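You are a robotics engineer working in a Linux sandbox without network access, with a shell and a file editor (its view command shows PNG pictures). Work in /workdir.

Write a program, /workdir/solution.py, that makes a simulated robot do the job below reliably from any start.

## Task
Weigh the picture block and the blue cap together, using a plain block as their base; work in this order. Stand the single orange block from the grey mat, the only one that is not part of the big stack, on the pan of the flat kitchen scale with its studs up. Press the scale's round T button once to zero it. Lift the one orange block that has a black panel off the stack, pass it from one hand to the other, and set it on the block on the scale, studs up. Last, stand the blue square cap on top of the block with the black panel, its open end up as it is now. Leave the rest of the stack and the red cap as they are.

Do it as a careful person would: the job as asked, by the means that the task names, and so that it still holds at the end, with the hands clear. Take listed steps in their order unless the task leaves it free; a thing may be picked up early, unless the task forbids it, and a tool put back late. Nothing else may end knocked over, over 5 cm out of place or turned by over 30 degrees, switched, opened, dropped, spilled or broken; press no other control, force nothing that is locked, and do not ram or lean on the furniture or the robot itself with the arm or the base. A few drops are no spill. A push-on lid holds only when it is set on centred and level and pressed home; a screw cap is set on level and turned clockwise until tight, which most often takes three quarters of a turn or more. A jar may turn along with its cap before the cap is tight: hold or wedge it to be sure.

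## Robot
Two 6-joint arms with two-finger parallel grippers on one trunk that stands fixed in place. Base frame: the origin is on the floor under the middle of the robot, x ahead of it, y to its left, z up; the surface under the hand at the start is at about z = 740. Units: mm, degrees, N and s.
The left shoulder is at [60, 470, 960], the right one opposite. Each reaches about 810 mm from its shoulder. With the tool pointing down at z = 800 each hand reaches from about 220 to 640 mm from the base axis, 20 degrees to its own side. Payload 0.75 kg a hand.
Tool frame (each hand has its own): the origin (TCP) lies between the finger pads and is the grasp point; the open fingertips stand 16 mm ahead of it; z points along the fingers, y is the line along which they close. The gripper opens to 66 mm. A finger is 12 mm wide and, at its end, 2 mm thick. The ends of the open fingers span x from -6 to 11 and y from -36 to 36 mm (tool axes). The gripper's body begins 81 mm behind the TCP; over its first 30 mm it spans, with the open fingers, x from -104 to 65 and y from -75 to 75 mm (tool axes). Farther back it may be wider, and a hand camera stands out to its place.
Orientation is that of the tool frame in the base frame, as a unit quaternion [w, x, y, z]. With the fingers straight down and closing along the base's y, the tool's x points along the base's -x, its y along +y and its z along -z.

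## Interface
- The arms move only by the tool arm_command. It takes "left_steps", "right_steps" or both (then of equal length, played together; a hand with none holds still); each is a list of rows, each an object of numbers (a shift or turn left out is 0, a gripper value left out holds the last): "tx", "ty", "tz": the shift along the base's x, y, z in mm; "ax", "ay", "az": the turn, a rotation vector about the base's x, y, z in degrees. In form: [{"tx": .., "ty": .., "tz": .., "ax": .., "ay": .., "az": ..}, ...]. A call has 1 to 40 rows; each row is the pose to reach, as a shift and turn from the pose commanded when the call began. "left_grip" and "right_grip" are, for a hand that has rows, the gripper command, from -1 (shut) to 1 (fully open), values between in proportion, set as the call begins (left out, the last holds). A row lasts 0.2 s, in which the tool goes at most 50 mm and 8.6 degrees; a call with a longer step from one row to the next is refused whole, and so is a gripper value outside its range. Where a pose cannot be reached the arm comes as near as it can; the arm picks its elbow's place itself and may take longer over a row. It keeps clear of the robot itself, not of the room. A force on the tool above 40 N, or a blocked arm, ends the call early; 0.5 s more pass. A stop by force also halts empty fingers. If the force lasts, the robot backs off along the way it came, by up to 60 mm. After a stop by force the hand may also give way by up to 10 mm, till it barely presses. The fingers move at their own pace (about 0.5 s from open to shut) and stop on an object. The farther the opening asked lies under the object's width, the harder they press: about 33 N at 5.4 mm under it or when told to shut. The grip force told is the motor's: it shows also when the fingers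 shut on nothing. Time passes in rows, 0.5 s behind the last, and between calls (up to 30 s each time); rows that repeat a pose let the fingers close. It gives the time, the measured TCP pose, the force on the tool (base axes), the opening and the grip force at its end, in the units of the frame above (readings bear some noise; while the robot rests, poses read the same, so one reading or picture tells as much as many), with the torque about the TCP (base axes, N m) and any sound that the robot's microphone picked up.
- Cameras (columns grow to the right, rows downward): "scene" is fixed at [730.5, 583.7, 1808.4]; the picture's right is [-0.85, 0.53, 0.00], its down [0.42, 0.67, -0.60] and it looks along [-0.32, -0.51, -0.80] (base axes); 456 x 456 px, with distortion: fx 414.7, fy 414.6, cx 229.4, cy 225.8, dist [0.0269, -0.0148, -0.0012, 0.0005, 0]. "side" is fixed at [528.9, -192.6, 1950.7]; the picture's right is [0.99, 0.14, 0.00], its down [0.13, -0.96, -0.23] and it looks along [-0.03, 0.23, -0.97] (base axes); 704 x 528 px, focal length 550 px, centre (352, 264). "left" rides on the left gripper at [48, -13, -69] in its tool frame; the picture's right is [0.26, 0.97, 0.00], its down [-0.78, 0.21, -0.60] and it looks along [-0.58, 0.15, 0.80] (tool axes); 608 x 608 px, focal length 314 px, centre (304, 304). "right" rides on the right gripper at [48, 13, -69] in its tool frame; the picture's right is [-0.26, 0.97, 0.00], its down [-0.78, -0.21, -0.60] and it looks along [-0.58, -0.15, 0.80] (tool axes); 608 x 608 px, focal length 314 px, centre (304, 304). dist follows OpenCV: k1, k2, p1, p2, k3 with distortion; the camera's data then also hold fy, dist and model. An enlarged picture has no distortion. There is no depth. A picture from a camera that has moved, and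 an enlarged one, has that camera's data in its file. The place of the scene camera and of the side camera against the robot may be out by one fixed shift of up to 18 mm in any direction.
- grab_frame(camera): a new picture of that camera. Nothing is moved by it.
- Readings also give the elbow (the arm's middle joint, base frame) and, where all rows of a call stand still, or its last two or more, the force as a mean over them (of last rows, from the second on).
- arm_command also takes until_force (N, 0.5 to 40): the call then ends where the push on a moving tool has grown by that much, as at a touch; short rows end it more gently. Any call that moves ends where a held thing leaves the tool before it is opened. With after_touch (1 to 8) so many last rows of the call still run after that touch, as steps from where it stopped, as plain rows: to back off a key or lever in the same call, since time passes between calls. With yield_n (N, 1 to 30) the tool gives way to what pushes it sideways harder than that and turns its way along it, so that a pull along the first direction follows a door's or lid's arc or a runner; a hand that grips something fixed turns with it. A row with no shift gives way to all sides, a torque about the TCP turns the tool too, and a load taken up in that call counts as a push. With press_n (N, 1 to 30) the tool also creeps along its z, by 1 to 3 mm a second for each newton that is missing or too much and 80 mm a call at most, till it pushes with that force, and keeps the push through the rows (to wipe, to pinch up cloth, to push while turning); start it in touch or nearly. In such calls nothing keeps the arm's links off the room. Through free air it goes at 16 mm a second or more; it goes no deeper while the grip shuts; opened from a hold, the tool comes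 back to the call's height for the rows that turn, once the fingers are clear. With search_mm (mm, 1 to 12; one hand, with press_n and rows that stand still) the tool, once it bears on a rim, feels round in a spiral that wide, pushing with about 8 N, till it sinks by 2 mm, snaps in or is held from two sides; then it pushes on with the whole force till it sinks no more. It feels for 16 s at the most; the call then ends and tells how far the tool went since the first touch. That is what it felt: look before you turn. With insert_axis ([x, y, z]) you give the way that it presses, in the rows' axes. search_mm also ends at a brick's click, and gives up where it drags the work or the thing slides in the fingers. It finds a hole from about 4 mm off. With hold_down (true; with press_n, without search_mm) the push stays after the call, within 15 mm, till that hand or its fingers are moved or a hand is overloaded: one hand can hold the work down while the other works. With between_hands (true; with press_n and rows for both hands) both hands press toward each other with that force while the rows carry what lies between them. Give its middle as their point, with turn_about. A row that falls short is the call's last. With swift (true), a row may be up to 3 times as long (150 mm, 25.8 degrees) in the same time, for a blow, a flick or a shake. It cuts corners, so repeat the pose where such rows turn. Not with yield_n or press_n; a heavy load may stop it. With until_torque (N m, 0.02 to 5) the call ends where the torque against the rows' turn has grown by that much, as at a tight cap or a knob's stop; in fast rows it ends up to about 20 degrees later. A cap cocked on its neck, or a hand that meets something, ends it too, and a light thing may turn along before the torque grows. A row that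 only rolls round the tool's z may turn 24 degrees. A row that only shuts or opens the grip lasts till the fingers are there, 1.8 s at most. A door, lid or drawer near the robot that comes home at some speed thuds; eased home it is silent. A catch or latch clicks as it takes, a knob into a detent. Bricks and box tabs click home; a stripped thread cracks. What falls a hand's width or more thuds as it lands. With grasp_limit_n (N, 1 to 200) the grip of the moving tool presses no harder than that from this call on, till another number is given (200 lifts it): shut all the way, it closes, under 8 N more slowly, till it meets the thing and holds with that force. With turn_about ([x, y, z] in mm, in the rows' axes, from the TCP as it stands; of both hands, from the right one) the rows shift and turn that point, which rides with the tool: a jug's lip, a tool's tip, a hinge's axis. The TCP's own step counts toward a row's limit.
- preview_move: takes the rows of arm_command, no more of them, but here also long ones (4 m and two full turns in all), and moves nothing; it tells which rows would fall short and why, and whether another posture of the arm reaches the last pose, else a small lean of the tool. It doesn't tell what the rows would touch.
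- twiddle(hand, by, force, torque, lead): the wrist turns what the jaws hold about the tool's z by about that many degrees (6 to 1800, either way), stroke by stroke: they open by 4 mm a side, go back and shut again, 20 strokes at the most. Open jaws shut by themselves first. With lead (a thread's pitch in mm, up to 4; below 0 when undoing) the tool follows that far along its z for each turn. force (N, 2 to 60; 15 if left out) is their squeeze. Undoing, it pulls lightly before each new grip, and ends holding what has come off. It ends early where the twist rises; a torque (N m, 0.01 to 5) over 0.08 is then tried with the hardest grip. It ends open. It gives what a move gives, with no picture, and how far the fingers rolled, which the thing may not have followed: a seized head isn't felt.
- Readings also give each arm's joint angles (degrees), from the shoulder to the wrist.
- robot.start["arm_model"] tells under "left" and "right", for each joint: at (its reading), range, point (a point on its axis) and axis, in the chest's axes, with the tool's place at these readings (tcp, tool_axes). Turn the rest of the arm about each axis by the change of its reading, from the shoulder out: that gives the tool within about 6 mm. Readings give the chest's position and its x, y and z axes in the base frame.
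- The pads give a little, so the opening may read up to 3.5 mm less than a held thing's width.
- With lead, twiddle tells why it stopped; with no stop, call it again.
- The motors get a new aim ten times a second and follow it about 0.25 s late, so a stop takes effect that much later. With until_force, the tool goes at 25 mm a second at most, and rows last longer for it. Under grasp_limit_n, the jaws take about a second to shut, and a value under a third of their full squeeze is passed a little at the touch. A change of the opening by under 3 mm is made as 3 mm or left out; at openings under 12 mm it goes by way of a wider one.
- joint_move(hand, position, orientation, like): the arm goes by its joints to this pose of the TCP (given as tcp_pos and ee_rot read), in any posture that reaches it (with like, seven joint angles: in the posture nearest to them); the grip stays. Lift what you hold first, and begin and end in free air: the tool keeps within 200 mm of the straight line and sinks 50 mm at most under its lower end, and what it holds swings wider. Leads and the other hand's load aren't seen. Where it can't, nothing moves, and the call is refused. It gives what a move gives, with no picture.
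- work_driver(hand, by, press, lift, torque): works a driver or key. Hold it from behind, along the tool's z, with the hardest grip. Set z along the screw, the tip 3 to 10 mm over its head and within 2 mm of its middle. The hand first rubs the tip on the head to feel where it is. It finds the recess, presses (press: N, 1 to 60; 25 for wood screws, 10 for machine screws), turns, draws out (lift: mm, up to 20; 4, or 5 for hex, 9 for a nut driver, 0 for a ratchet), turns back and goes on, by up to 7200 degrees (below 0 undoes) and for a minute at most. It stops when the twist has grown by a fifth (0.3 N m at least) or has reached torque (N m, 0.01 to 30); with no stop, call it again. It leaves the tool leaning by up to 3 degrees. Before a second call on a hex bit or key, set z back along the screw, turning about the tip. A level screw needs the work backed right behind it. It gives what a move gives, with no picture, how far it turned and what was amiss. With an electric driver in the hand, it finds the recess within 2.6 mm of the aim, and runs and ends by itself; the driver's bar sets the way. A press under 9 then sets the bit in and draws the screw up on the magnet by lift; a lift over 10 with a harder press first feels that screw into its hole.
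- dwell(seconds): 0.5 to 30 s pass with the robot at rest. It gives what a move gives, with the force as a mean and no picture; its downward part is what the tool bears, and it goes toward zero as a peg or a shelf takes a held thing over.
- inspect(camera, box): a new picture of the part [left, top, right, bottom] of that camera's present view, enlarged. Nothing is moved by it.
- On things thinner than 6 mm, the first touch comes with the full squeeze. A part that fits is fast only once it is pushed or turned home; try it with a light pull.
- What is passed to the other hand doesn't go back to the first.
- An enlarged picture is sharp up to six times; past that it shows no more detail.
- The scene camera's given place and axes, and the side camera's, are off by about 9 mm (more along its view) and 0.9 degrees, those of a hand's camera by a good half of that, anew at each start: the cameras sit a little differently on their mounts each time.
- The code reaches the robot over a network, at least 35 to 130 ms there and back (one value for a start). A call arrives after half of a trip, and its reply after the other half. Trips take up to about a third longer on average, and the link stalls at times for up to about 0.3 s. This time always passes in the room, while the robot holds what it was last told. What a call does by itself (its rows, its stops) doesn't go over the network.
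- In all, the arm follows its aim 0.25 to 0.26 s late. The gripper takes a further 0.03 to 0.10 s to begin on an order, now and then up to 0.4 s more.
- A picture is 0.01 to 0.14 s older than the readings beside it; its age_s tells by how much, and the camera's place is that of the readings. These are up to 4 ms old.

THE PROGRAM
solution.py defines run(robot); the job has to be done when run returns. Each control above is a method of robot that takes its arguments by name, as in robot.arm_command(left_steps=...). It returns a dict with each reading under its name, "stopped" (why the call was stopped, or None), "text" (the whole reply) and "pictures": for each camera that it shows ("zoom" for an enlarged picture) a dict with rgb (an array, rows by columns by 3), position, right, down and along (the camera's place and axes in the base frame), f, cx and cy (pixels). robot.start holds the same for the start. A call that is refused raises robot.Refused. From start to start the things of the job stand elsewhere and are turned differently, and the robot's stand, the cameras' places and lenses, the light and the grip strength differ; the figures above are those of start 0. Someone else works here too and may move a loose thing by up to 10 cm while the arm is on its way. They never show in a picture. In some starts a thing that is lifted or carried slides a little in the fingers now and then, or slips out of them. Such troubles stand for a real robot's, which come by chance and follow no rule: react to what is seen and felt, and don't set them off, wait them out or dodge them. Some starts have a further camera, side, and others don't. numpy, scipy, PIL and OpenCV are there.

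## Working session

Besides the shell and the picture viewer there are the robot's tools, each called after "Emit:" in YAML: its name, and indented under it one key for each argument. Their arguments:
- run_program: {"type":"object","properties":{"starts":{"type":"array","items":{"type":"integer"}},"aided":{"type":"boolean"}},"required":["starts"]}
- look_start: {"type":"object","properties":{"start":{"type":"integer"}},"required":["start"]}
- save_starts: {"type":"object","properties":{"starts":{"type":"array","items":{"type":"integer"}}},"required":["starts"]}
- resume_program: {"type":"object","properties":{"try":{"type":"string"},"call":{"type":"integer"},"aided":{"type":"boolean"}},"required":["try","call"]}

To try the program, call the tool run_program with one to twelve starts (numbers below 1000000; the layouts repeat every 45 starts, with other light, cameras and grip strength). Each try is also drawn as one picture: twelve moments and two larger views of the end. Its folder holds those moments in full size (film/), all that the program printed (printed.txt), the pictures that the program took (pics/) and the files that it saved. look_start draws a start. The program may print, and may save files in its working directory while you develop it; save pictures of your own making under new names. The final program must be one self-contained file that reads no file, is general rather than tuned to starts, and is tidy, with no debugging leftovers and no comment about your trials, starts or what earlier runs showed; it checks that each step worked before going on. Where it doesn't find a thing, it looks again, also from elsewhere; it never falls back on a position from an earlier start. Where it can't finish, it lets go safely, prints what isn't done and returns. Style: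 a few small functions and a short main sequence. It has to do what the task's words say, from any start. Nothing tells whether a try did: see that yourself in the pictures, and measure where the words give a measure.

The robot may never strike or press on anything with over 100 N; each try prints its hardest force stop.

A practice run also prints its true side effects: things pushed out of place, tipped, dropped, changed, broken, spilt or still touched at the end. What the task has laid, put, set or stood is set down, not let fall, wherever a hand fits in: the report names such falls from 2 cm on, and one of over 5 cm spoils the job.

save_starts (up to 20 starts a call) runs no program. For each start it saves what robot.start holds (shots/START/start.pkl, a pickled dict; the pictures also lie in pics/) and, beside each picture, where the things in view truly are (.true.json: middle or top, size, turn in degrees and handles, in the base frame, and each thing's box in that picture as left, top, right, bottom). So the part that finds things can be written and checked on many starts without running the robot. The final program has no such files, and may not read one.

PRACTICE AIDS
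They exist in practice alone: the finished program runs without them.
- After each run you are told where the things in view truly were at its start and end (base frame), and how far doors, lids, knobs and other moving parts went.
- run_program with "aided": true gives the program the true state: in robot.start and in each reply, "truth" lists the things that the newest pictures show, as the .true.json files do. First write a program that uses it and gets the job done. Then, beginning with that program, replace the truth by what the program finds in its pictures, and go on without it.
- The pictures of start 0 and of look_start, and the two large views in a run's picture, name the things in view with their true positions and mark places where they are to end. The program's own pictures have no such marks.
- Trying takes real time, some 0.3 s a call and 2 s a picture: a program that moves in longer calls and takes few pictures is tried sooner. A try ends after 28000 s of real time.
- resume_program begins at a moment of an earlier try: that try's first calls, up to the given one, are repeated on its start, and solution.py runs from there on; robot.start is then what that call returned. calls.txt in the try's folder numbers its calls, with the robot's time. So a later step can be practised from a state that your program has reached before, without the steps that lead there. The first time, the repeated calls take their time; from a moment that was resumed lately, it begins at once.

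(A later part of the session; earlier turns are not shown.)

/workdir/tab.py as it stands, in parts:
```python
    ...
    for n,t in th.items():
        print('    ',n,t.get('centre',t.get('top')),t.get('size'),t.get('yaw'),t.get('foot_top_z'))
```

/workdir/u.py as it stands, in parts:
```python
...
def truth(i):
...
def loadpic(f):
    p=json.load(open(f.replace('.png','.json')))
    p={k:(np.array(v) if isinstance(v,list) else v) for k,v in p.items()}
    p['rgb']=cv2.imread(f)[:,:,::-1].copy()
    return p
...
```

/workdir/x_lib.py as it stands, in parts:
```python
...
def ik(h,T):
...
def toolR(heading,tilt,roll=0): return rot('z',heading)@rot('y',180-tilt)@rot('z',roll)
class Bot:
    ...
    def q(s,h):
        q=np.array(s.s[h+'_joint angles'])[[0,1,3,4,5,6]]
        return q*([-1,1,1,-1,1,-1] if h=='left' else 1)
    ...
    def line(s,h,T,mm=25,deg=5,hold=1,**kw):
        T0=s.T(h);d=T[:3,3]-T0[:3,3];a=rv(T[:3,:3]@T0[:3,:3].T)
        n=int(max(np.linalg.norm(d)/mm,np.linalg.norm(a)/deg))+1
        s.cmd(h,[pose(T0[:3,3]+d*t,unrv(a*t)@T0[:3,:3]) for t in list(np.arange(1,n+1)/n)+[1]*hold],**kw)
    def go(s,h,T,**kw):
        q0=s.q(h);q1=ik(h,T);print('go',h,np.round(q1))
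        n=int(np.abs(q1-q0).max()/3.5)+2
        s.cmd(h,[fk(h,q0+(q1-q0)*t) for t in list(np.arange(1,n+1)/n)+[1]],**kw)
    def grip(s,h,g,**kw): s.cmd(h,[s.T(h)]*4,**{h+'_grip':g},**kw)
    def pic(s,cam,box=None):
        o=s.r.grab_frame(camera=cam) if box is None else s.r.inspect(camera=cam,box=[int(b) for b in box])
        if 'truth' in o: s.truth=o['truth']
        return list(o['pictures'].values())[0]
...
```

View /workdir/v/a.png

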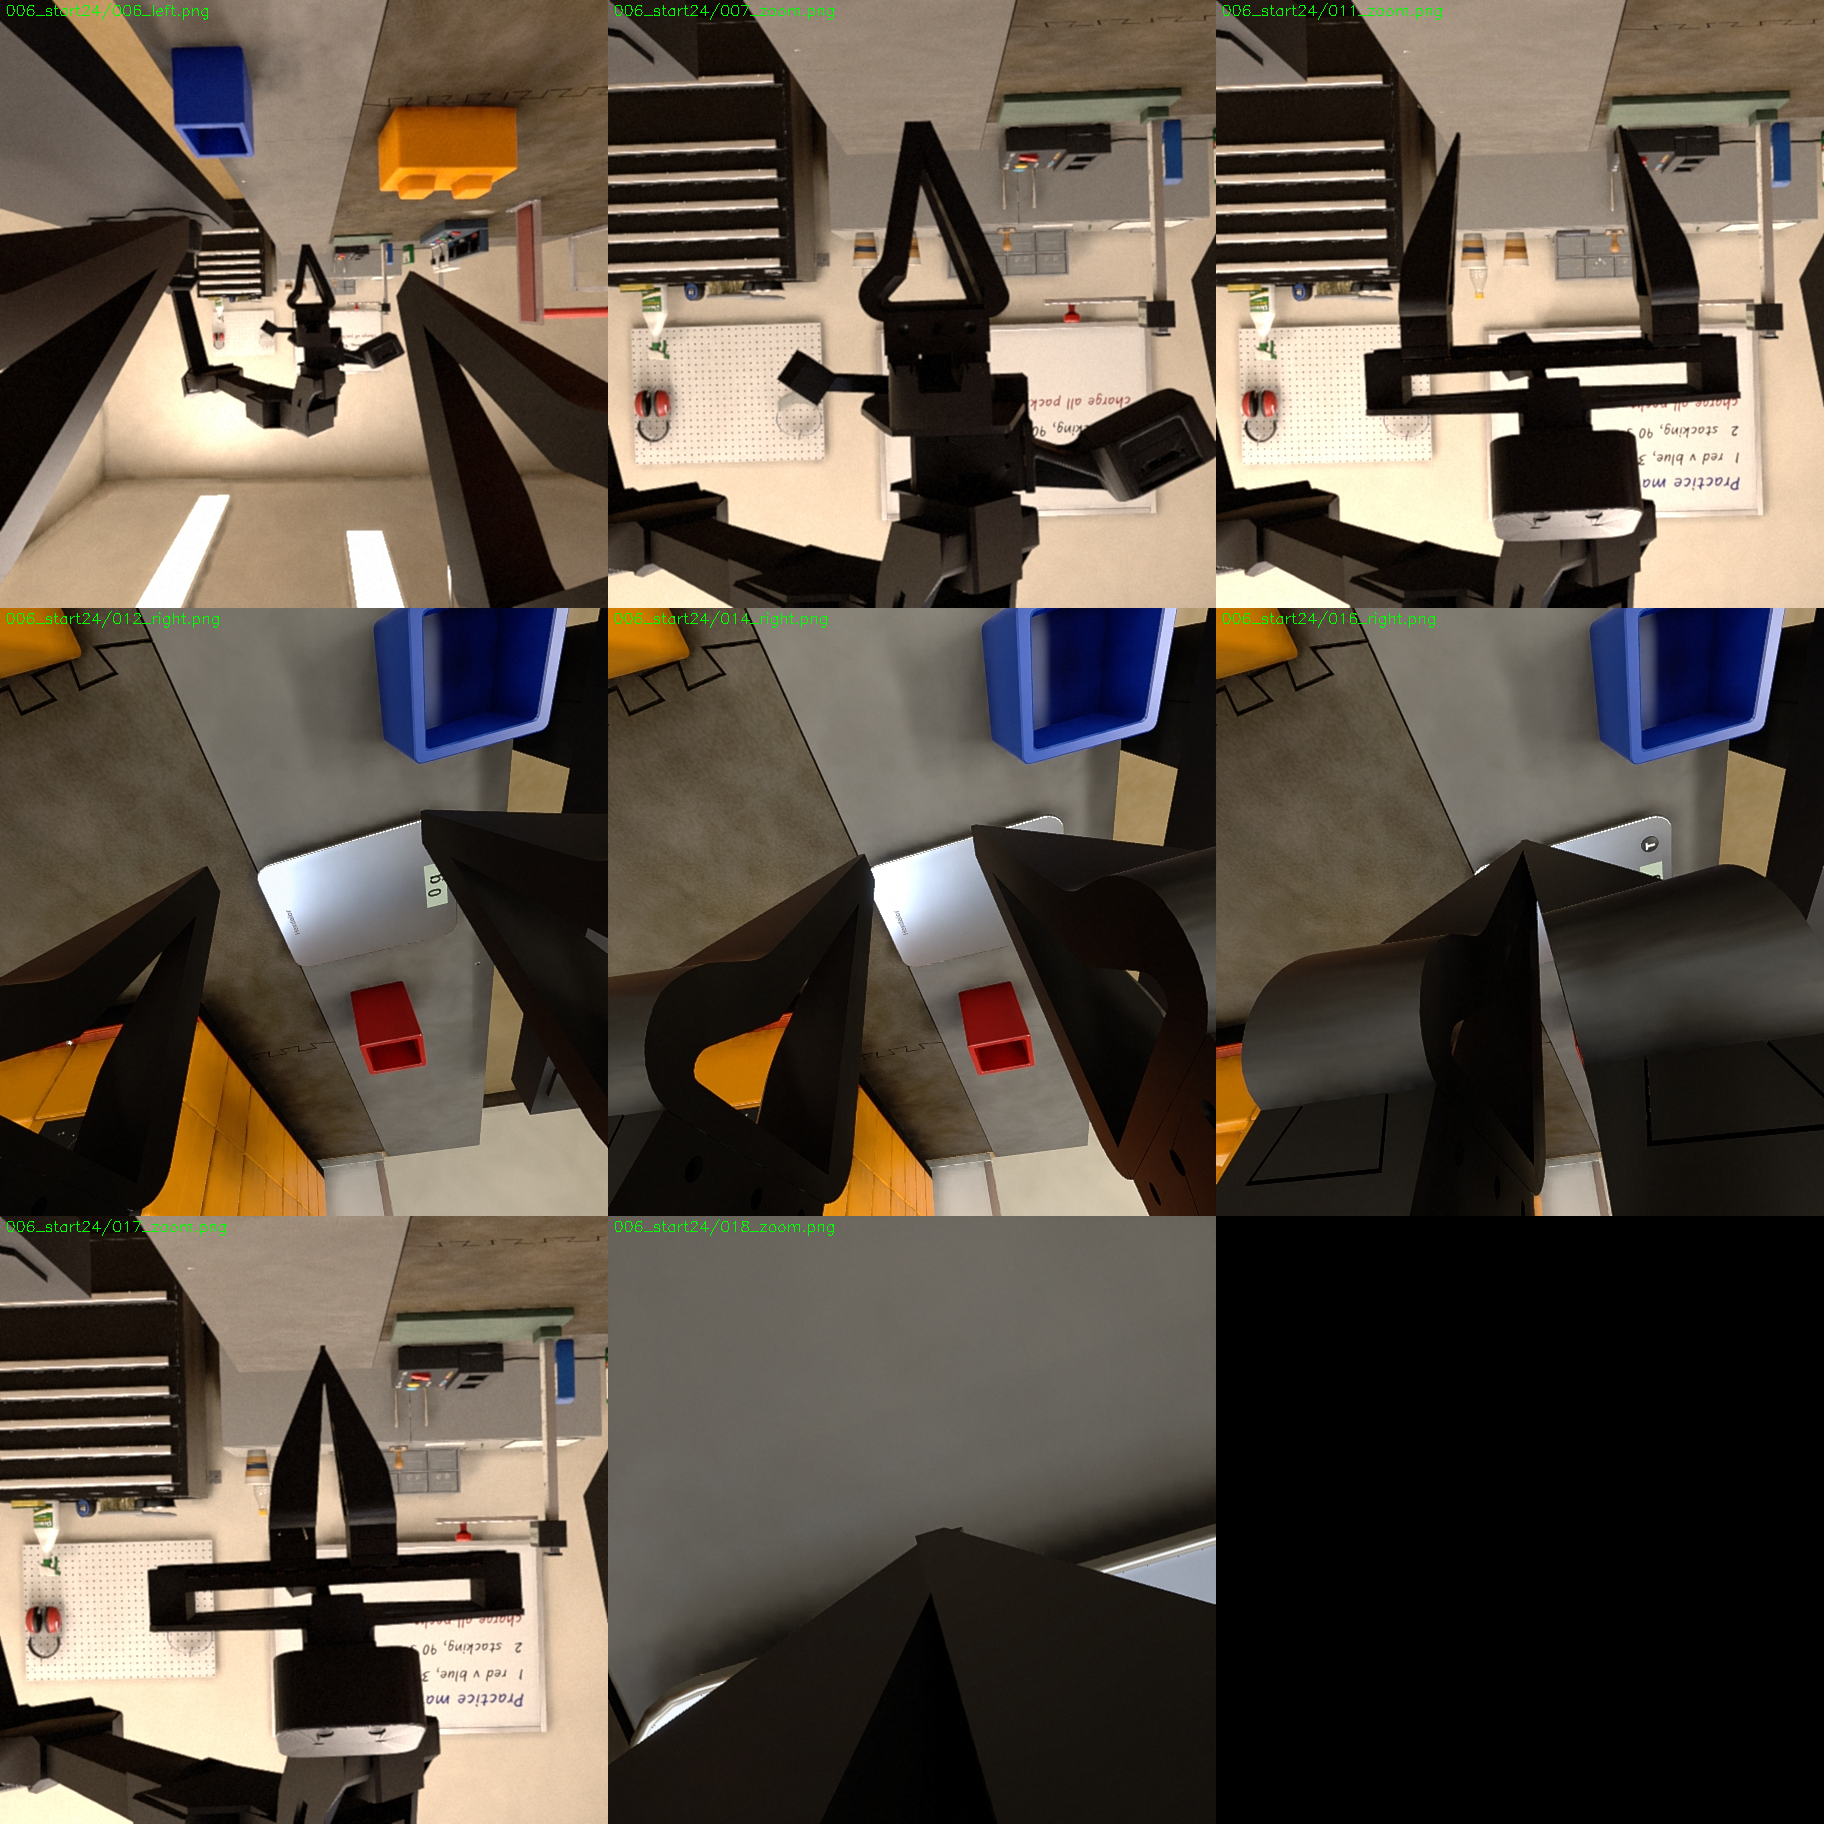

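```bash
cd /workdir; cat > rect.py <<'E'
from u import *
def ortho(p,O,ex,ey,w,h,res):
    xs=(np.arange(int(w/res))+.5)*res-w/2; ys=(np.arange(int(h/res))+.5)*res-h/2
    P=np.array(O)+xs[None,:,None]*np.array(ex)+ys[:,None,None]*np.array(ey)
    d=P-p['position'];z=d@p['along']
    u=p['cx']+p['f']*(d@p['right'])/z-.5;v=p['cy']+p['f']*(d@p['down'])/z-.5
    im=cv2.remap(p['rgb'][:,:,::-1].copy(),u.astype('f4'),v.astype('f4'),cv2.INTER_CUBIC)
    return im
if __name__=='__main__':
    d='runs/003_start5/pics/'
    c,s=np.cos(np.radians(-3)),np.sin(np.radians(-3))
    a=ortho(loadpic(d+'007_zoom.png'),[380,89,758],[1,0,0],[0,-1,0],260,200,.3333)
    b=ortho(loadpic(d+'003_zoom.png'),[380,89,758],[1,0,0],[0,-1,0],260,200,.3333)
    e=ortho(loadpic(d+'006_zoom.png'),[744,233,1001],[c,s,0],[s,-c,0],260,200,.3333)
    f=ortho(loadpic(d+'002_zoom.png'),np.array([744,233,950])+50.5*np.array([s,-c,0]),[c,s,0],[0,0,-1],260,200,.3333)
    cv2.imwrite('v/a.png',np.vstack([np.hstack([a,b]),np.hstack([e,f])]))
E
python3 rect.py
```

```text
(no output)
```

View /workdir/v/a.png

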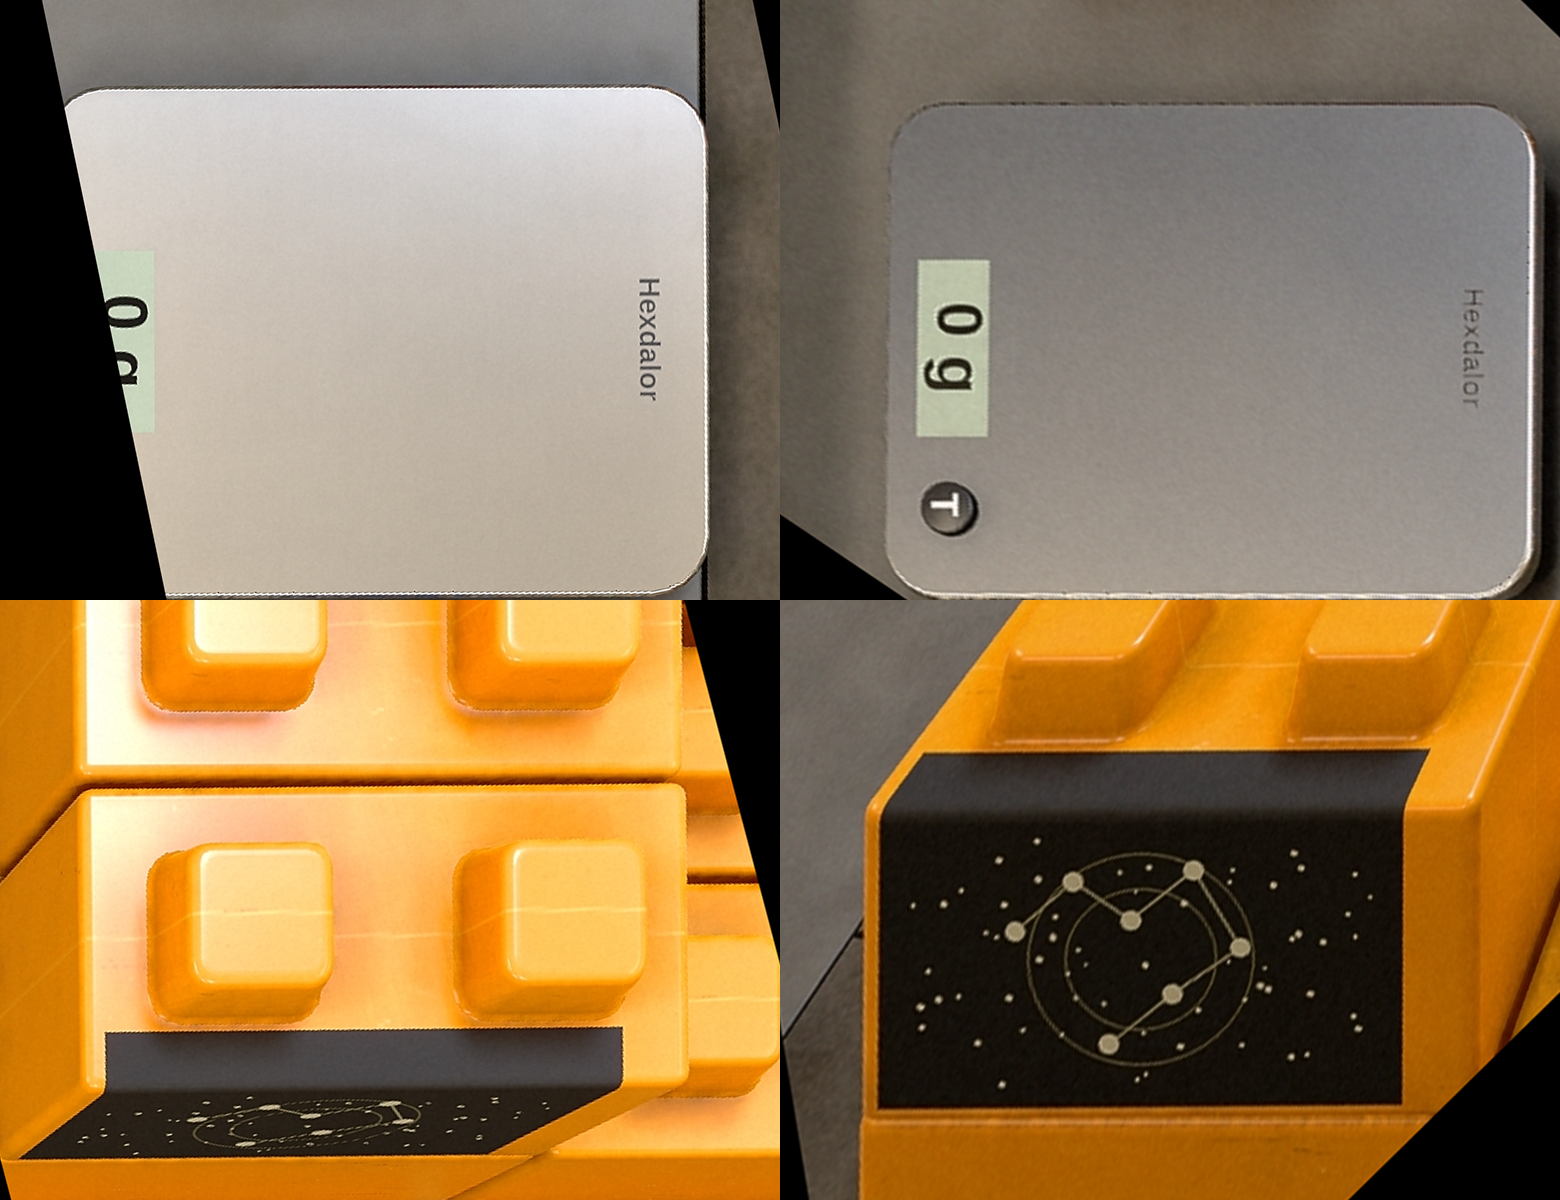

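```bash
mkdir -p /workdir/src; cd /workdir; cat > src/a_geom.py <<'E'
"""Weigh the picture block and the blue cap on a plain block that stands on the scale.

Units are mm and degrees; poses are 4 x 4 matrices in the robot's base frame.
A thing's frame has its origin in the middle of its foot, z up and x along its length.
"""
from itertools import product

import cv2
import numpy as np
from scipy.spatial.transform import Rotation

# ---------------------------------------------------------------- geometry

inv, norm = np.linalg.inv, np.linalg.norm


def rot(axes, angles):
    return Rotation.from_euler(axes, angles, degrees=True).as_matrix()


def pose(position=(0, 0, 0), rotation=np.eye(3)):
    T = np.eye(4)
    T[:3, :3], T[:3, 3] = rotation, position
    return T


def shift(x=0.0, y=0.0, z=0.0):
    return pose((x, y, z))


def upright(position, yaw):
    return pose(position, rot("z", yaw))


def yaw_of(T):
    return np.degrees(np.arctan2(T[1, 0], T[0, 0]))


def tilt_of(T):
    return np.degrees(np.arccos(np.clip(T[2, 2], -1, 1)))


def apply(T, points):
    return np.asarray(points, float) @ T[:3, :3].T + T[:3, 3]


def unit(v):
    return v / np.maximum(norm(v, axis=-1, keepdims=True), 1e-9)


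def step_between(A, B):
    """Shift and rotation vector, in base axes, that take pose A to pose B."""
    turn = Rotation.from_matrix(B[:3, :3] @ A[:3, :3].T).as_rotvec(degrees=True)
    return np.r_[B[:3, 3] - A[:3, 3], turn]


def stepped(A, step):
    return pose(A[:3, 3] + step[:3], Rotation.from_rotvec(step[3:], degrees=True).as_matrix() @ A[:3, :3])


def gap(A, B):
    """Distance and angle between two poses."""
    step = step_between(A, B)
    return norm(step[:3]), norm(step[3:])


E
cat > src/b_shapes.py <<'E'
# ---------------------------------------------------------------- shapes of the things

TABLE = 740.0
LENGTH, WIDTH, BODY, STUD_TOP, STUD_X = 203.0, 101.0, 102.0, 127.0, 50.8
CAP_SIDE, CAP_HEIGHT, CAP_WALL = 86.0, 94.0, 9.0
SCALE_HEIGHT = 18.0
PAN, DISPLAY, BUTTON = (18.0, 0.0, 18.0), (-86.0, 0.0, 18.0), (-86.0, -55.0, 21.0)
STACK_FOOT = TABLE + 57.0 + BODY
ORANGE, BLUE, RED, DARKER, ANY = range(5)


class Shape:
    """Rounded, tapered boxes and flat marks, with sample points along their edges."""

    def __init__(self, colour):
        self.colour = colour
        self.planes, self.corners = np.zeros((0, 6, 4)), np.zeros((0, 8, 3))
        self.edges = np.zeros((0, 16))

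    def add_edge(self, a, b, face, other, radius, colour, mark, spacing):
        count = max(2, int(norm(b - a) / spacing))
        points = a + np.outer((np.arange(count) + 0.5) / count, b - a)
        owner = -1 if mark else len(self.planes)
        rest = np.r_[unit(b - a), face, other, radius, colour, mark, owner]
        self.edges = np.vstack([self.edges, np.c_[points, np.tile(rest, (count, 1))]])

    def add_box(self, foot, base, top, height, radius, spacing=5.0):
        """A box from a rectangle `base` around `foot` up to a rectangle `top`."""
        ring = np.array([(1, 1), (-1, 1), (-1, -1), (1, -1)])
        v = np.vstack([np.c_[ring * (np.array(size) / 2 - radius), [z] * 4]
                       for size, z in ((base, radius), (top, height - radius))]) + foot
        faces = [(3, 2, 1, 0), (4, 5, 6, 7)] + [(i, (i + 1) % 4, (i + 1) % 4 + 4, i + 4) for i in range(4)]
        normals = [unit(np.cross(v[f[1]] - v[f[0]], v[f[2]] - v[f[1]])) for f in faces]
        for i, j in product(range(6), repeat=2):
            shared = sorted(set(faces[i]) & set(faces[j]))
            if i < j and len(shared) == 2 and spacing:
                self.add_edge(*v[shared], normals[i], normals[j], radius, self.colour, False, spacing)
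        planes = [np.r_[n, n @ v[f[0]] + 0.8 * radius] for n, f in zip(normals, faces)]
        self.planes = np.concatenate([self.planes, [planes]])
        self.corners = np.concatenate([self.corners, [v + radius * np.sign(v - v.mean(0))]])
        return self

    def add_mark(self, points, facing, colour, spacing=4.0):
        """A line on a face; seen from outside, `colour` lies on its left."""
        points = np.array(points, float)
        for a, b in zip(points, points[1:]):
            self.add_edge(a, b, facing, unit(np.cross(b - a, facing)), 0.0, colour, True, spacing)
        return self


def add_block(shape, x=0.0, y=0.0, z=0.0, spacing=5.0):
    shape.add_box((x, y, z), (LENGTH, WIDTH), (LENGTH, WIDTH), BODY, 3.0, spacing)
    for side in (-1, 1):
        shape.add_box((x + side * STUD_X, y, z + BODY - 5), (57.5, 57.5), (48.5, 48.5), STUD_TOP - BODY + 5, 5.0,
                      spacing * 0.7)
    return shape


def picture_block_shape():
    """The black panel covers most of the -y face and a strip of the top."""
    near, far, strip, face = -92.5, 79.5, -30.5, -WIDTH / 2
    shape = add_block(Shape(ORANGE))
    x, y, z = shape.edges[:, :3].T
    shape.edges = shape.edges[~((x > near - 3) & (x < far + 3) & (y < face + 5) & (z < BODY))]
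    shape.add_mark([(near, face + 3, BODY), (near, strip, BODY), (far, strip, BODY), (far, face + 3, BODY)],
                   (0, 0, 1), ORANGE, 3.0)
    return shape.add_mark([(far, face, BODY - 3), (far, face, 4), (near, face, 4), (near, face, BODY - 3)],
                          (0, -1, 0), ORANGE)


def stack_shape():
    """The blocks around the picture block, in its frame."""
    shape = Shape(ORANGE)
    for row, column, level in product(range(4), range(2), range(2)):
        if not (level == 0 and (column == 1 and row < 2 or row == 0)):
            add_block(shape, column * (LENGTH + 2), row * (WIDTH + 2), -level * BODY, 10.0)
    return shape


def cap_shape(colour):
    return Shape(colour).add_box((0, 0, 0), (CAP_SIDE,) * 2, (CAP_SIDE,) * 2, CAP_HEIGHT, 2.5, 4.0)


def scale_shape():
    shape = Shape(ANY).add_box((0, 0, 0), (200, 150), (200, 150), SCALE_HEIGHT - 3, 1.0, 0)
    rim = [(sx * 88 + 20 * np.cos(a), sy * 64 + 20 * np.sin(a), SCALE_HEIGHT - 1)
           for k, (sx, sy) in enumerate([(1, 1), (-1, 1), (-1, -1), (1, -1)])
           for a in np.radians(90 * k + np.array([0, 30, 60, 90]))]
    window = [np.add(DISPLAY, (x, y, 0)) for x, y in [(12, 30), (-12, 30), (-12, -30), (12, -30), (12, 30)]]
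    disc = [np.add(BUTTON, (9 * np.cos(a), 9 * np.sin(a), -1.5)) for a in np.linspace(0, 2 * np.pi, 17)]
    shape.add_mark(rim + rim[:1], (0, 0, 1), ANY, 8.0)
    return shape.add_mark(window, (0, 0, 1), ANY, 3.0).add_mark(disc, (0, 0, 1), DARKER)


class Thing:
    def __init__(self, name, shape, T=None):
        self.name, self.shape, self.T = name, shape, T


E
cat > src/c_vision.py <<'E'
# ---------------------------------------------------------------- pictures and model fitting

RESTING = np.array([40, 40, 1.0, 0.1, 0.1, 15])
LOOSE = np.array([25, 25, 25, 12, 12, 12.0])
FIXED_CAMERA = np.array([7, 7, 9, 0.6, 0.6, 0.6])
HAND_CAMERA = np.array([8, 8, 8, 3, 3, 3.0])


def ramp(x, low, high):
    return np.clip((x - low) / (high - low), 0, 1)


def membership(rgb, colour):
    """How surely pixels have one of the things' colours, from 0 to 1."""
    r, g, b = np.moveaxis(rgb, -1, 0)
    if colour == BLUE:
        return ramp((b - np.maximum(r, 0.8 * g + 0.2 * r)) / (b + 25), 0.17, 0.33)
    hue, saturation = (g - b) / np.maximum(r - b, 1), (r - b) / (r + 20)
    if colour == RED:
        return ramp(saturation, 0.25, 0.45) * ramp(-hue, -0.25, -0.15)
    glare = ramp(r, 225, 250)
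    return ramp(saturation + 0.33 * glare, 0.5, 0.66) * ramp(hue, 0.15, 0.27) * ramp(r, 45, 75)


class View:
    """An undistorted picture with its camera's pose."""

    def __init__(self, picture, camera):
        rgb = np.ascontiguousarray(picture["rgb"])
        self.camera, self.f = camera, picture["f"]
        self.centre = np.array([picture["cx"], picture["cy"]]) - 0.5
        if picture.get("dist") is not None:
            K = np.array([[self.f, 0, self.centre[0]], [0, self.f, self.centre[1]], [0, 0, 1]])
            given = K * [[1, 1, 1], [1, picture.get("fy", self.f) / self.f, 1], [1, 1, 1]]
            maps = cv2.initUndistortRectifyMap(given, np.array(picture["dist"], float), None, K, rgb.shape[1::-1],
                                               cv2.CV_32FC1)
            rgb = cv2.remap(rgb, *maps, cv2.INTER_CUBIC, borderMode=cv2.BORDER_REPLICATE)
        self.rgb = cv2.GaussianBlur(rgb.astype(np.float32), (0, 0), 0.8)
        self.size = np.array(rgb.shape[1::-1])
        axes = np.array([picture["right"], picture["down"], picture["along"]], float).T
        self.T = pose(picture["position"], Rotation.from_matrix(axes).as_matrix())
        self.free = np.ones(rgb.shape[:2], np.float32)

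    def project(self, points):
        local = apply(inv(self.T), points)
        return self.f * local[..., :2] / np.maximum(local[..., 2:], 1.0) + self.centre, local[..., 2]

    def on_level(self, pixel, z):
        ray = self.T[:3, :3] @ np.r_[(np.asarray(pixel) - self.centre) / self.f, 1]
        return self.T[:3, 3] + ray * (z - self.T[2, 3]) / min(ray[2], -1e-3)

    def sees(self, pixels, margin=2):
        inside = np.all((pixels > margin) & (pixels < self.size - 1 - margin), axis=-1)
        return inside & (sample(self.free, pixels) > 0.5)


def sample(image, pixels):
    grid = np.clip(pixels, -1e4, 1e4).astype(np.float32).reshape(-1, pixels.shape[-2] if pixels.ndim > 1 else 1, 2)
    values = cv2.remap(image, grid, None, cv2.INTER_LINEAR, borderMode=cv2.BORDER_REPLICATE)
    return values.reshape(pixels.shape[:-1] + image.shape[2:])


def ray_entries(thing, eye, points):
    """For each ray and each box of the thing: where the ray enters it (1 is at the point), else infinity."""
    back, planes = inv(thing.T), thing.shape.planes
    start = apply(back, eye)
    speed = np.einsum("nk,bpk->nbp", apply(back, points) - start, planes[..., :3])
    at = (planes[..., 3] - planes[..., :3] @ start) / np.where(np.abs(speed) < 1e-9, 1e-9, speed)
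    enter, leave = np.where(speed < 0, at, -np.inf).max(-1), np.where(speed >= 0, at, np.inf).min(-1)
    return np.where((enter < leave) & (leave > 0), enter, np.inf)


def outline(thing, view, scene):
    """Visible outline points of a thing (in its frame), their outward normals in the picture and their colours."""
    e, eye = thing.shape.edges, apply(inv(thing.T), view.T[:3, 3])
    sight, mark = unit(eye - e[:, :3]), e[:, 14] > 0
    first, second = np.sum(e[:, 6:9] * sight, 1), np.sum(e[:, 9:12] * sight, 1)
    keep = np.where(mark, first > 0.15, first * second < 0)
    e, sight, mark = e[keep], sight[keep], mark[keep]
    out = unit(np.cross(e[:, 3:6], sight))
    out *= np.sign(np.sum(out * (e[:, 9:12] + e[:, 6:9] * ~mark[:, None]), 1))[:, None]
    local = e[:, :3] + out * e[:, 12:13]
    points, beside = apply(thing.T, local), apply(thing.T, local + 2.0 * out * ~mark[:, None])
    if not len(e):
        return local, np.zeros((0, 2)), e[:, 13]
    pixels, depth = view.project(points)
    keep = (depth > 20) & view.sees(pixels)
    for other in scene:
        entry = ray_entries(other, view.T[:3, 3], beside)
        if other is thing:
            entry[e[:, 15:16] == np.arange(entry.shape[1])] = np.inf
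        blends = ~mark & (other.shape.colour == thing.shape.colour)
        keep &= entry.min(1) >= np.where(blends, np.inf, 1 - 3 / depth.clip(20))
    along = view.project(apply(thing.T, local + e[:, 3:6]))[0] - pixels
    normal = unit(along[:, ::-1] * (1, -1))
    normal *= np.sign(np.sum(normal * (view.project(apply(thing.T, local + out))[0] - pixels), 1))[:, None]
    return local[keep], normal[keep], e[keep, 13]


def edge_profiles(view, pixels, normals, colours, reach):
    """How much each place within `reach` pixels along the normals looks like the expected edge."""
    across = np.arange(-reach - 3, reach + 4)
    grid = pixels[:, None] + across[:, None] * normals[:, None]
    sideways = 1.5 * normals[:, None, ::-1] * (1, -1)
    rgb = sum(sample(view.rgb, grid + k * sideways) for k in (-1, 0, 1)) / 3
    change = rgb[:, 4:-2] - rgb[:, 2:-4]
    strength = norm(change, axis=-1)
    for colour in np.unique(colours):
        rows = colours == colour
        if colour == DARKER:
            strength[rows] *= change[rows].sum(-1) > 0
        elif colour != ANY:
            member = membership(rgb[rows], colour)
            strength[rows] *= ramp(member[:, :-6] - member[:, 6:], 0.15, 0.5)
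    usable = view.sees(grid, 0)
    return strength * usable[:, :-6] * usable[:, 6:]


def common_offset(profiles, normals, reach):
    """The shift of the whole outline that most of the edge points agree with."""
    votes = cv2.dilate(np.minimum(profiles, 25).astype(np.float32), np.ones((1, reach // 6 * 2 + 1)))
    votes = cv2.blur(votes, (reach // 6 * 2 + 1, 1))
    steps = np.linspace(-reach, reach, 31)
    shifts = np.array([s for s in product(steps, steps) if norm(s) <= reach])
    index = np.rint(shifts @ normals.T + reach).astype(int).clip(0, 2 * reach)
    total = votes[np.arange(len(normals)), index].sum(1)
    return shifts[np.argmax(total * (1 - 0.15 * norm(shifts, axis=1) / reach))]


def match_edges(thing, view, scene, reach_mm, vote):
    """Outline points, their normals, where their edges were found and whether they were."""
    local, normals, colours = outline(thing, view, scene)
    if len(local) < 6:
        return None
    pixels, depth = view.project(apply(thing.T, local))
    reach = int(np.clip(reach_mm * view.f / np.median(depth), 3, 110))
    profiles = edge_profiles(view, pixels, normals, colours, reach)
    expected = normals @ common_offset(profiles, normals, reach) if vote else np.zeros(len(local))
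    distance = (np.arange(-reach, reach + 1) - expected[:, None]) / (reach * (0.3 if vote else 0.7) + 1)
    peaks = np.zeros_like(profiles)
    middle = profiles[:, 1:-1]
    peaks[:, 1:-1] = middle * ((middle >= profiles[:, :-2]) & (middle >= profiles[:, 2:]) & (middle > 7))
    merit = np.sqrt(peaks) * np.exp(-0.5 * distance ** 2)
    best, rows = merit.argmax(1).clip(1, 2 * reach - 1), np.arange(len(local))
    a, b, c = (profiles[rows, best + k] for k in (-1, 0, 1))
    offset = best - reach + 0.5 * (a - c) / np.minimum(a - 2 * b + c, -1e-6)
    found = merit[rows, best] > 0.5
    return local, normals, pixels + np.where(found, offset, 0)[:, None] * normals, found


def edge_errors(thing, view, match):
    """Distances in mm from the outline to its edges, and how they change as the thing or the view moves."""
    local, normals, edges, _ = match
    points = apply(thing.T, local)
    pixels, depth = view.project(points)
    error = np.sum((pixels - edges) * normals, 1) * depth / view.f
    push = np.c_[normals, -np.sum(normals * (pixels - view.centre), 1) / view.f] @ view.T[:3, :3].T
    by_thing, by_view = (np.c_[push, np.radians(np.cross(points - T[:3, 3], push))] for T in (thing.T, view.T))
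    return error, np.hypot(0.5, depth / view.f), by_thing, -by_view


def fit(things, views, slack, scene=(), reach=25.0):
    """Adjusts the poses in `slack` (thing or view: spread) until the outlines lie on the pictures' edges.

    Returns for each thing the share of its outline that was met, and the number of points that did."""
    scene = list(things) + [t for t in scene if t not in things]
    column = {item: slice(6 * i, 6 * i + 6) for i, item in enumerate(slack)}
    before = {item: item.T.copy() for item in slack}
    weight = np.concatenate([np.asarray(s, float) ** -2 for s in slack.values()]) if slack else None
    for stage, span in enumerate([reach, max(reach / 2, 4), max(reach / 4, 3), 3.5, 2.5]):
        matches = [(t, v, match_edges(t, v, scene, span, stage == 0 and reach > 6)) for t in things for v in views]
        matches = [m for m in matches if m[2] is not None]
        for tolerance in np.geomspace(span, max(span / 5, 0.7), 5) if slack else ():
            H = np.diag(weight)
            g = weight * np.concatenate([step_between(before[item], item.T) for item in slack])
            for thing, view, match in matches:
                error, noise, *rates = edge_errors(thing, view, match)
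                J = np.zeros((len(error), len(g)))
                for item, rate in zip((thing, view), rates):
                    if item in slack:
                        J[:, column[item]] = rate
                spread = np.maximum(tolerance, noise)
                w = 0.3 * match[3] / (1 + (error / spread) ** 2) ** 2 / np.maximum(noise, tolerance / 3) ** 2
                H, g = H + J.T @ (J * w[:, None]), g + J.T @ (w * error)
            step = -np.linalg.solve(H, g)
            for item in slack:
                item.T = stepped(item.T, step[column[item]])
    met = {thing: [] for thing in things}
    for thing, view, match in matches:
        error, noise = edge_errors(thing, view, match)[:2]
        met[thing].extend(match[3] & (np.abs(error) < 0.8 + noise))
    return [(np.mean(m) if m else 0.0, int(np.sum(m))) for m in met.values()]


E
cat > dev.py <<'E'
import glob,sys
exec(''.join(open(f).read() for f in sorted(glob.glob('/workdir/src/*.py'))))
from u import load,truth,loadpic
def overlay(view,things,scene=(),k=1):
    im=np.ascontiguousarray(view.rgb[:,:,::-1].clip(0,255).astype(np.uint8))
    im=cv2.resize(im,None,fx=k,fy=k,interpolation=cv2.INTER_CUBIC)
    scene=list(things)+[t for t in scene if t not in things]
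    for t in things:
        m=match_edges(t,view,scene,3,False)
        if m is None: continue
        e,n=edge_errors(t,view,m)[:2]
        px=(view.project(apply(t.T,m[0]))[0]+.5)*k-.5
        for p,ok in zip(px,m[3]&(abs(e)<.8+n)):
            cv2.circle(im,tuple(np.rint(p*16).astype(int)),20,(0,255,0) if ok else (255,0,255),-1,cv2.LINE_AA,4)
    return im
def sheet(ims,cols,w=None,out='/workdir/v/a.png'):
    if w: ims=[cv2.resize(im,(w,int(w*im.shape[0]/im.shape[1])),interpolation=cv2.INTER_AREA) for im in ims]
    H=max(i.shape[0] for i in ims);W=max(i.shape[1] for i in ims)
    o=np.zeros(((len(ims)+cols-1)//cols*H,cols*W,3),np.uint8)
    for k,im in enumerate(ims): o[k//cols*H:k//cols*H+im.shape[0],k%cols*W:k%cols*W+im.shape[1]]=im
    cv2.imwrite(out,o)
def truepose(t):
    if 'top' in t: return upright([t['top'][0]-18,t['top'][1],740],t['yaw']+90)
    return upright([*t['centre'][:2],t['foot_top_z'][0]],t['yaw']+90)
np.set_printoptions(precision=1,suppress=True,linewidth=160)
E
cat > t1.py <<'E'
from dev import *
import time
T=truth(5);d='runs/003_start5/pics/'
bl=Thing('b',add_block(Shape(ORANGE)),truepose(T['block']));st=Thing('s',picture_block_shape(),truepose(T['star']));sk=Thing('k',stack_shape(),st.T)
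sc=Thing('sc',scale_shape(),truepose(T['pan']));rd=Thing('r',cap_shape(RED),truepose(T['red']))
ims=[]
for n,t in zip(range(1,9),[bl,st,sc,rd]*2):
    v=View(loadpic(d+f'00{n}_zoom.png'),'x');T0=v.T.copy();t0=time.time()
    ts=[t,sk] if t is st else [t]
    print(n,fit(ts,[v],{v:FIXED_CAMERA*2},[bl,st,sk,sc,rd]),step_between(T0,v.T),time.time()-t0)
    ims.append(overlay(v,ts,[bl,st,sk,sc,rd]))
d='runs/004_start24/pics/';bl.T=truepose(truth(24)['block'])
for n in ('004','007','010'):
    v=View(loadpic(d+f'{n}_right.png'),'x');T0=v.T.copy()
    print(n,fit([bl],[v],{v:HAND_CAMERA}),step_between(T0,v.T));ims.append(overlay(v,[bl]))
sheet(ims,4,480)
E
python3 t1.py
```

```text
1 [(np.float64(1.0), 63)] [0.4 2.9 8.1 0.6 0.  0.4] 0.029703617095947266
2 [(np.float64(1.0), 194), (np.float64(1.0), 30)] [-2.8 -7.9 16.2  0.5 -0.  -0.4] 0.13849544525146484
3 [(np.float64(1.0), 188)] [-12.1  -0.5   5.5   0.8  -0.4  -0. ] 0.028011560440063477
4 [(np.float64(0.6721311475409836), 82)] [-1.9  4.8  1.4  0.6  0.2  0.1] 0.027654647827148438
5 [(np.float64(1.0), 153)] [-9.2 18.7 -4.7 -0.2 -0.5  0.1] 0.03469109535217285
6 [(np.float64(0.9807692307692307), 153), (np.float64(1.0), 41)] [-3.7 18.  -2.3 -0.1 -0.3 -0.6] 0.13234686851501465
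7 [(np.float64(1.0), 101)] [  5.2  -1.7 -15.8   0.8   0.1  -0.2] 0.029410123825073242
8 [(np.float64(1.0), 124)] [-8.6 -6.7 -9.1  0.9 -0.7 -0. ] 0.030637264251708984
004 [(np.float64(1.0), 99)] [-4.8 -0.6  4.   1.8  0.6 -1.6]
007 [(np.float64(1.0), 118)] [-4.4 -3.9  4.2  2.4  0.7 -1.8]
010 [(np.float64(0.8303571428571429), 93)] [-4.5 -4.9  4.5  2.9  0.7 -1.8]
```

View /workdir/v/a.png

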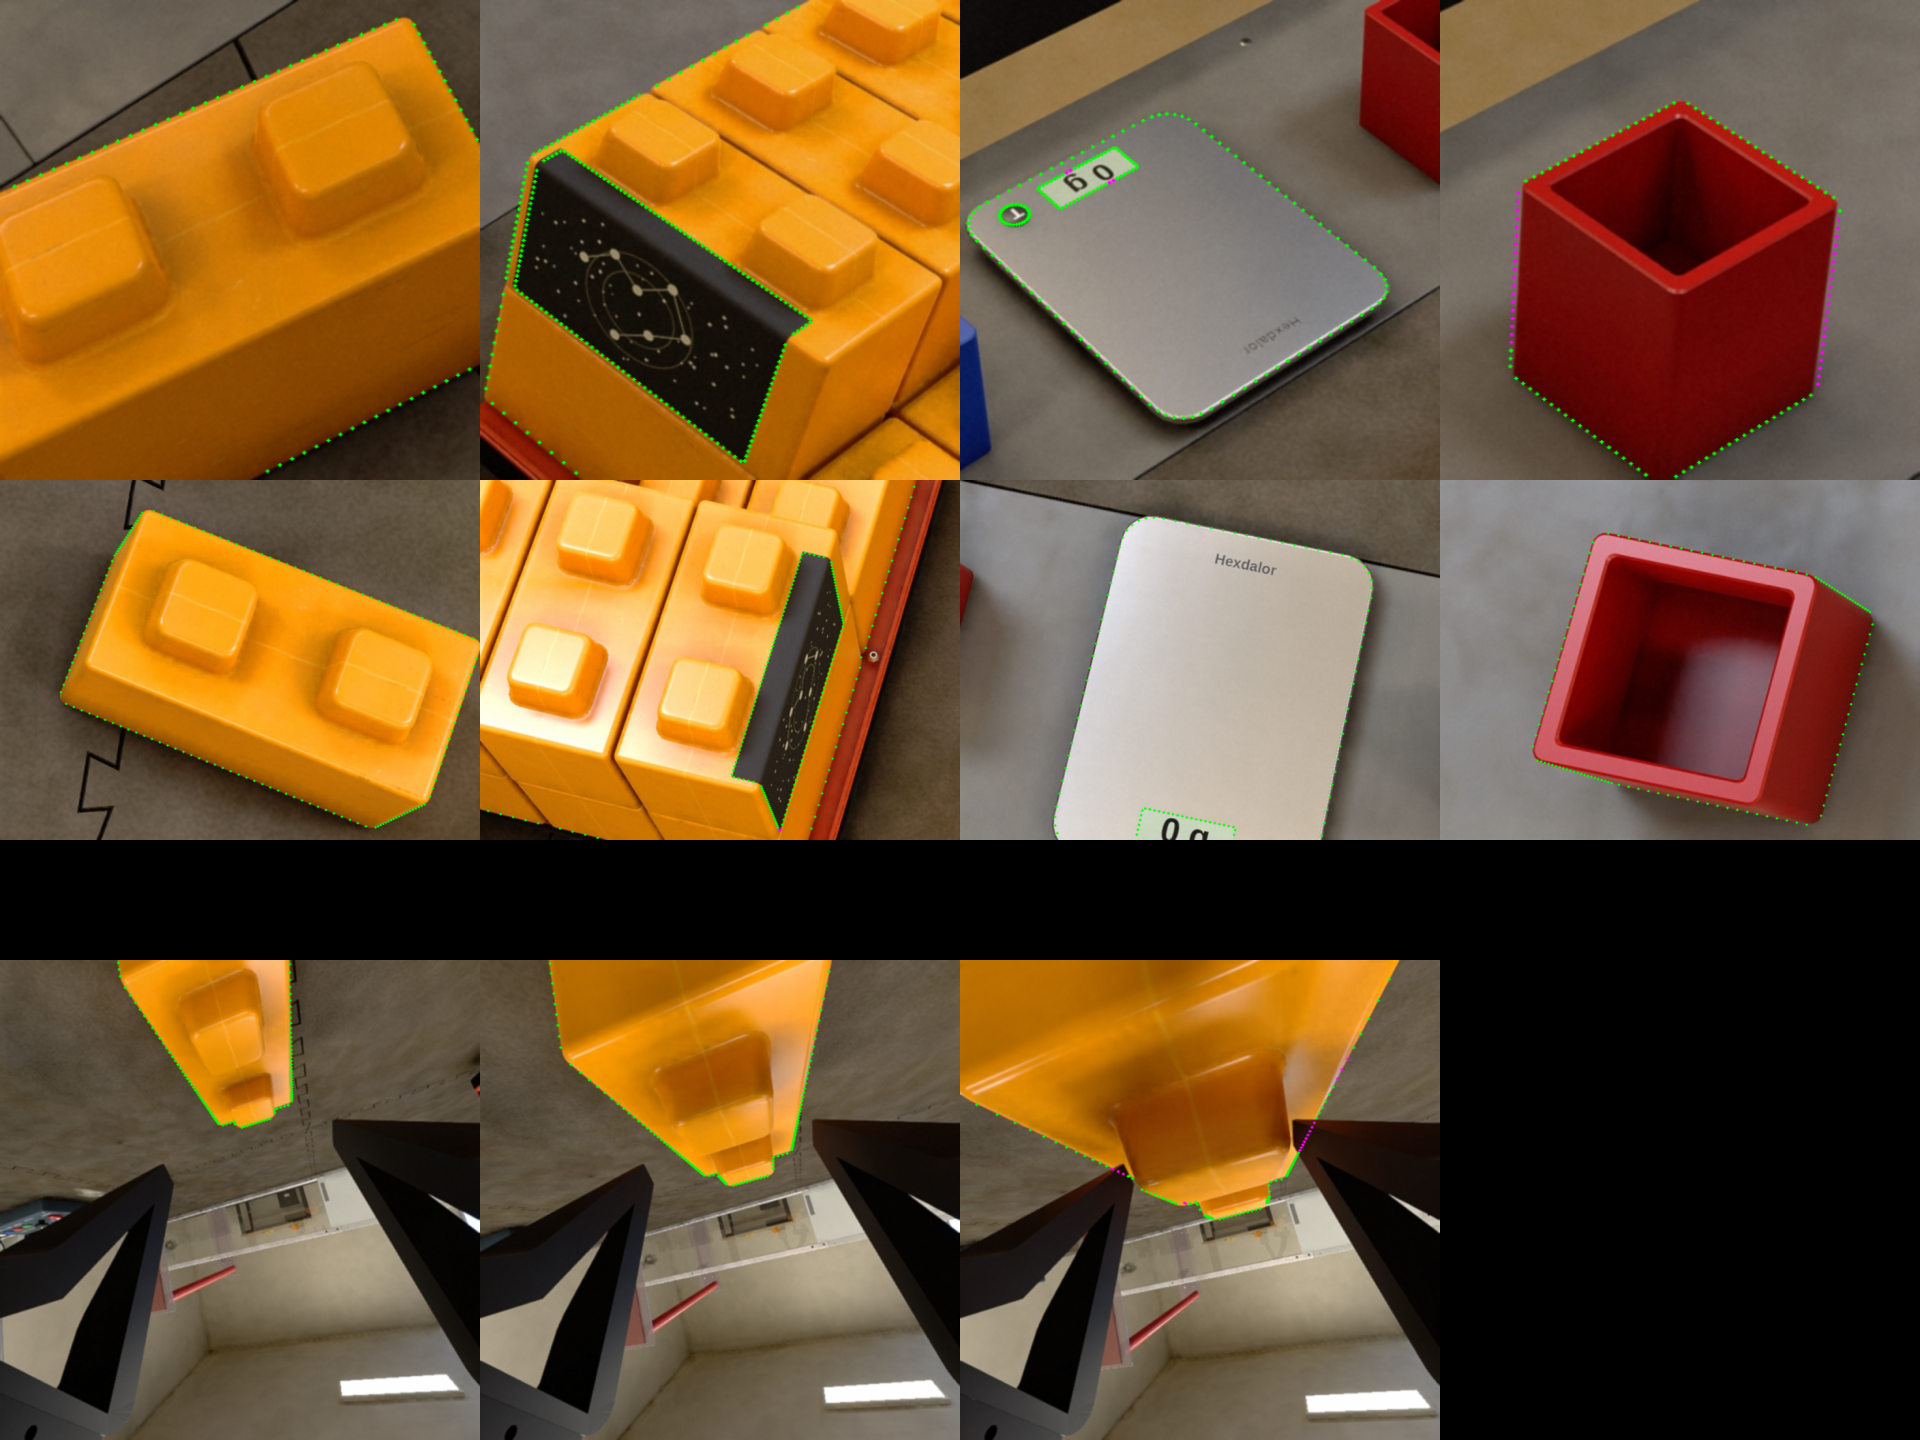

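```bash
cd /workdir; cat > x1.py <<'E'
def run(robot):
    b=Bot(robot);log=[]
    def snap(h,tag):
        p=b.pic(h);log.append(dict(h=h,tag=tag,p=p,T=b.T(h),q=b.q(h),w=b.s[h+'_gripper_width']))
    for h,sg in (('left',1),('right',-1)):
        b.go(h,pose([380,380*sg,1250],toolR(-20*sg,75)))
        for g in (.4,-.2,-.7,1):
            b.grip(h,g);snap(h,'finger')
    tr=robot.start['truth']
    c=np.array([t for t in tr if t['name']=='cap marker' and t['centre'][1]<[u for u in tr if u['name']=='scale pan'][0]['top'][1]][0]['centre'])
    h='right'
    az=np.degrees(np.arctan2(c[1]+470,c[0]-60))
    for hd,tl,ro,up in ((az,0,0,150),(az+20,25,0,100),(az+40,45,180,100),(az+30,65,180,90)):
        T=pose(c+[0,0,up],toolR(hd,tl,ro))@pose([0,0,-30])
        if ik(h,T) is None or abs(ik(h,T)[5])>170: continue
        b.go(h,T);snap(h,'blue')
    b.line(h,pose([0,0,120])@b.T(h))
    c=np.array([t for t in tr if t['name']=='block' and t['centre'][2]<850][0]['centre'])
    az=np.degrees(np.arctan2(c[1]+470,c[0]-60))
    for hd,tl,ro,up in ((az+30,65,180,190),(az+30,65,180,120)):
        T=pose(c+[0,0,up],toolR(hd,tl,ro))@pose([0,0,-50])
        if ik(h,T) is None or abs(ik(h,T)[5])>170: continue
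        b.go(h,T);snap(h,'block')
    h='left'
    c=np.array([t for t in tr if t['name']=='star block'][0]['centre'])
    for back,up in ((120,200),(80,150),(50,100)):
        T=pose(c+[-back,0,up],toolR(-3,66,180))
        if ik(h,T) is None or abs(ik(h,T)[5])>172: print('no',ik(h,T));continue
        b.go(h,T);snap(h,'star')
    pickle.dump(log,open('log.pkl','wb'))
E
cat x_lib.py x1.py > solution.py
```

```text
(no output)
```

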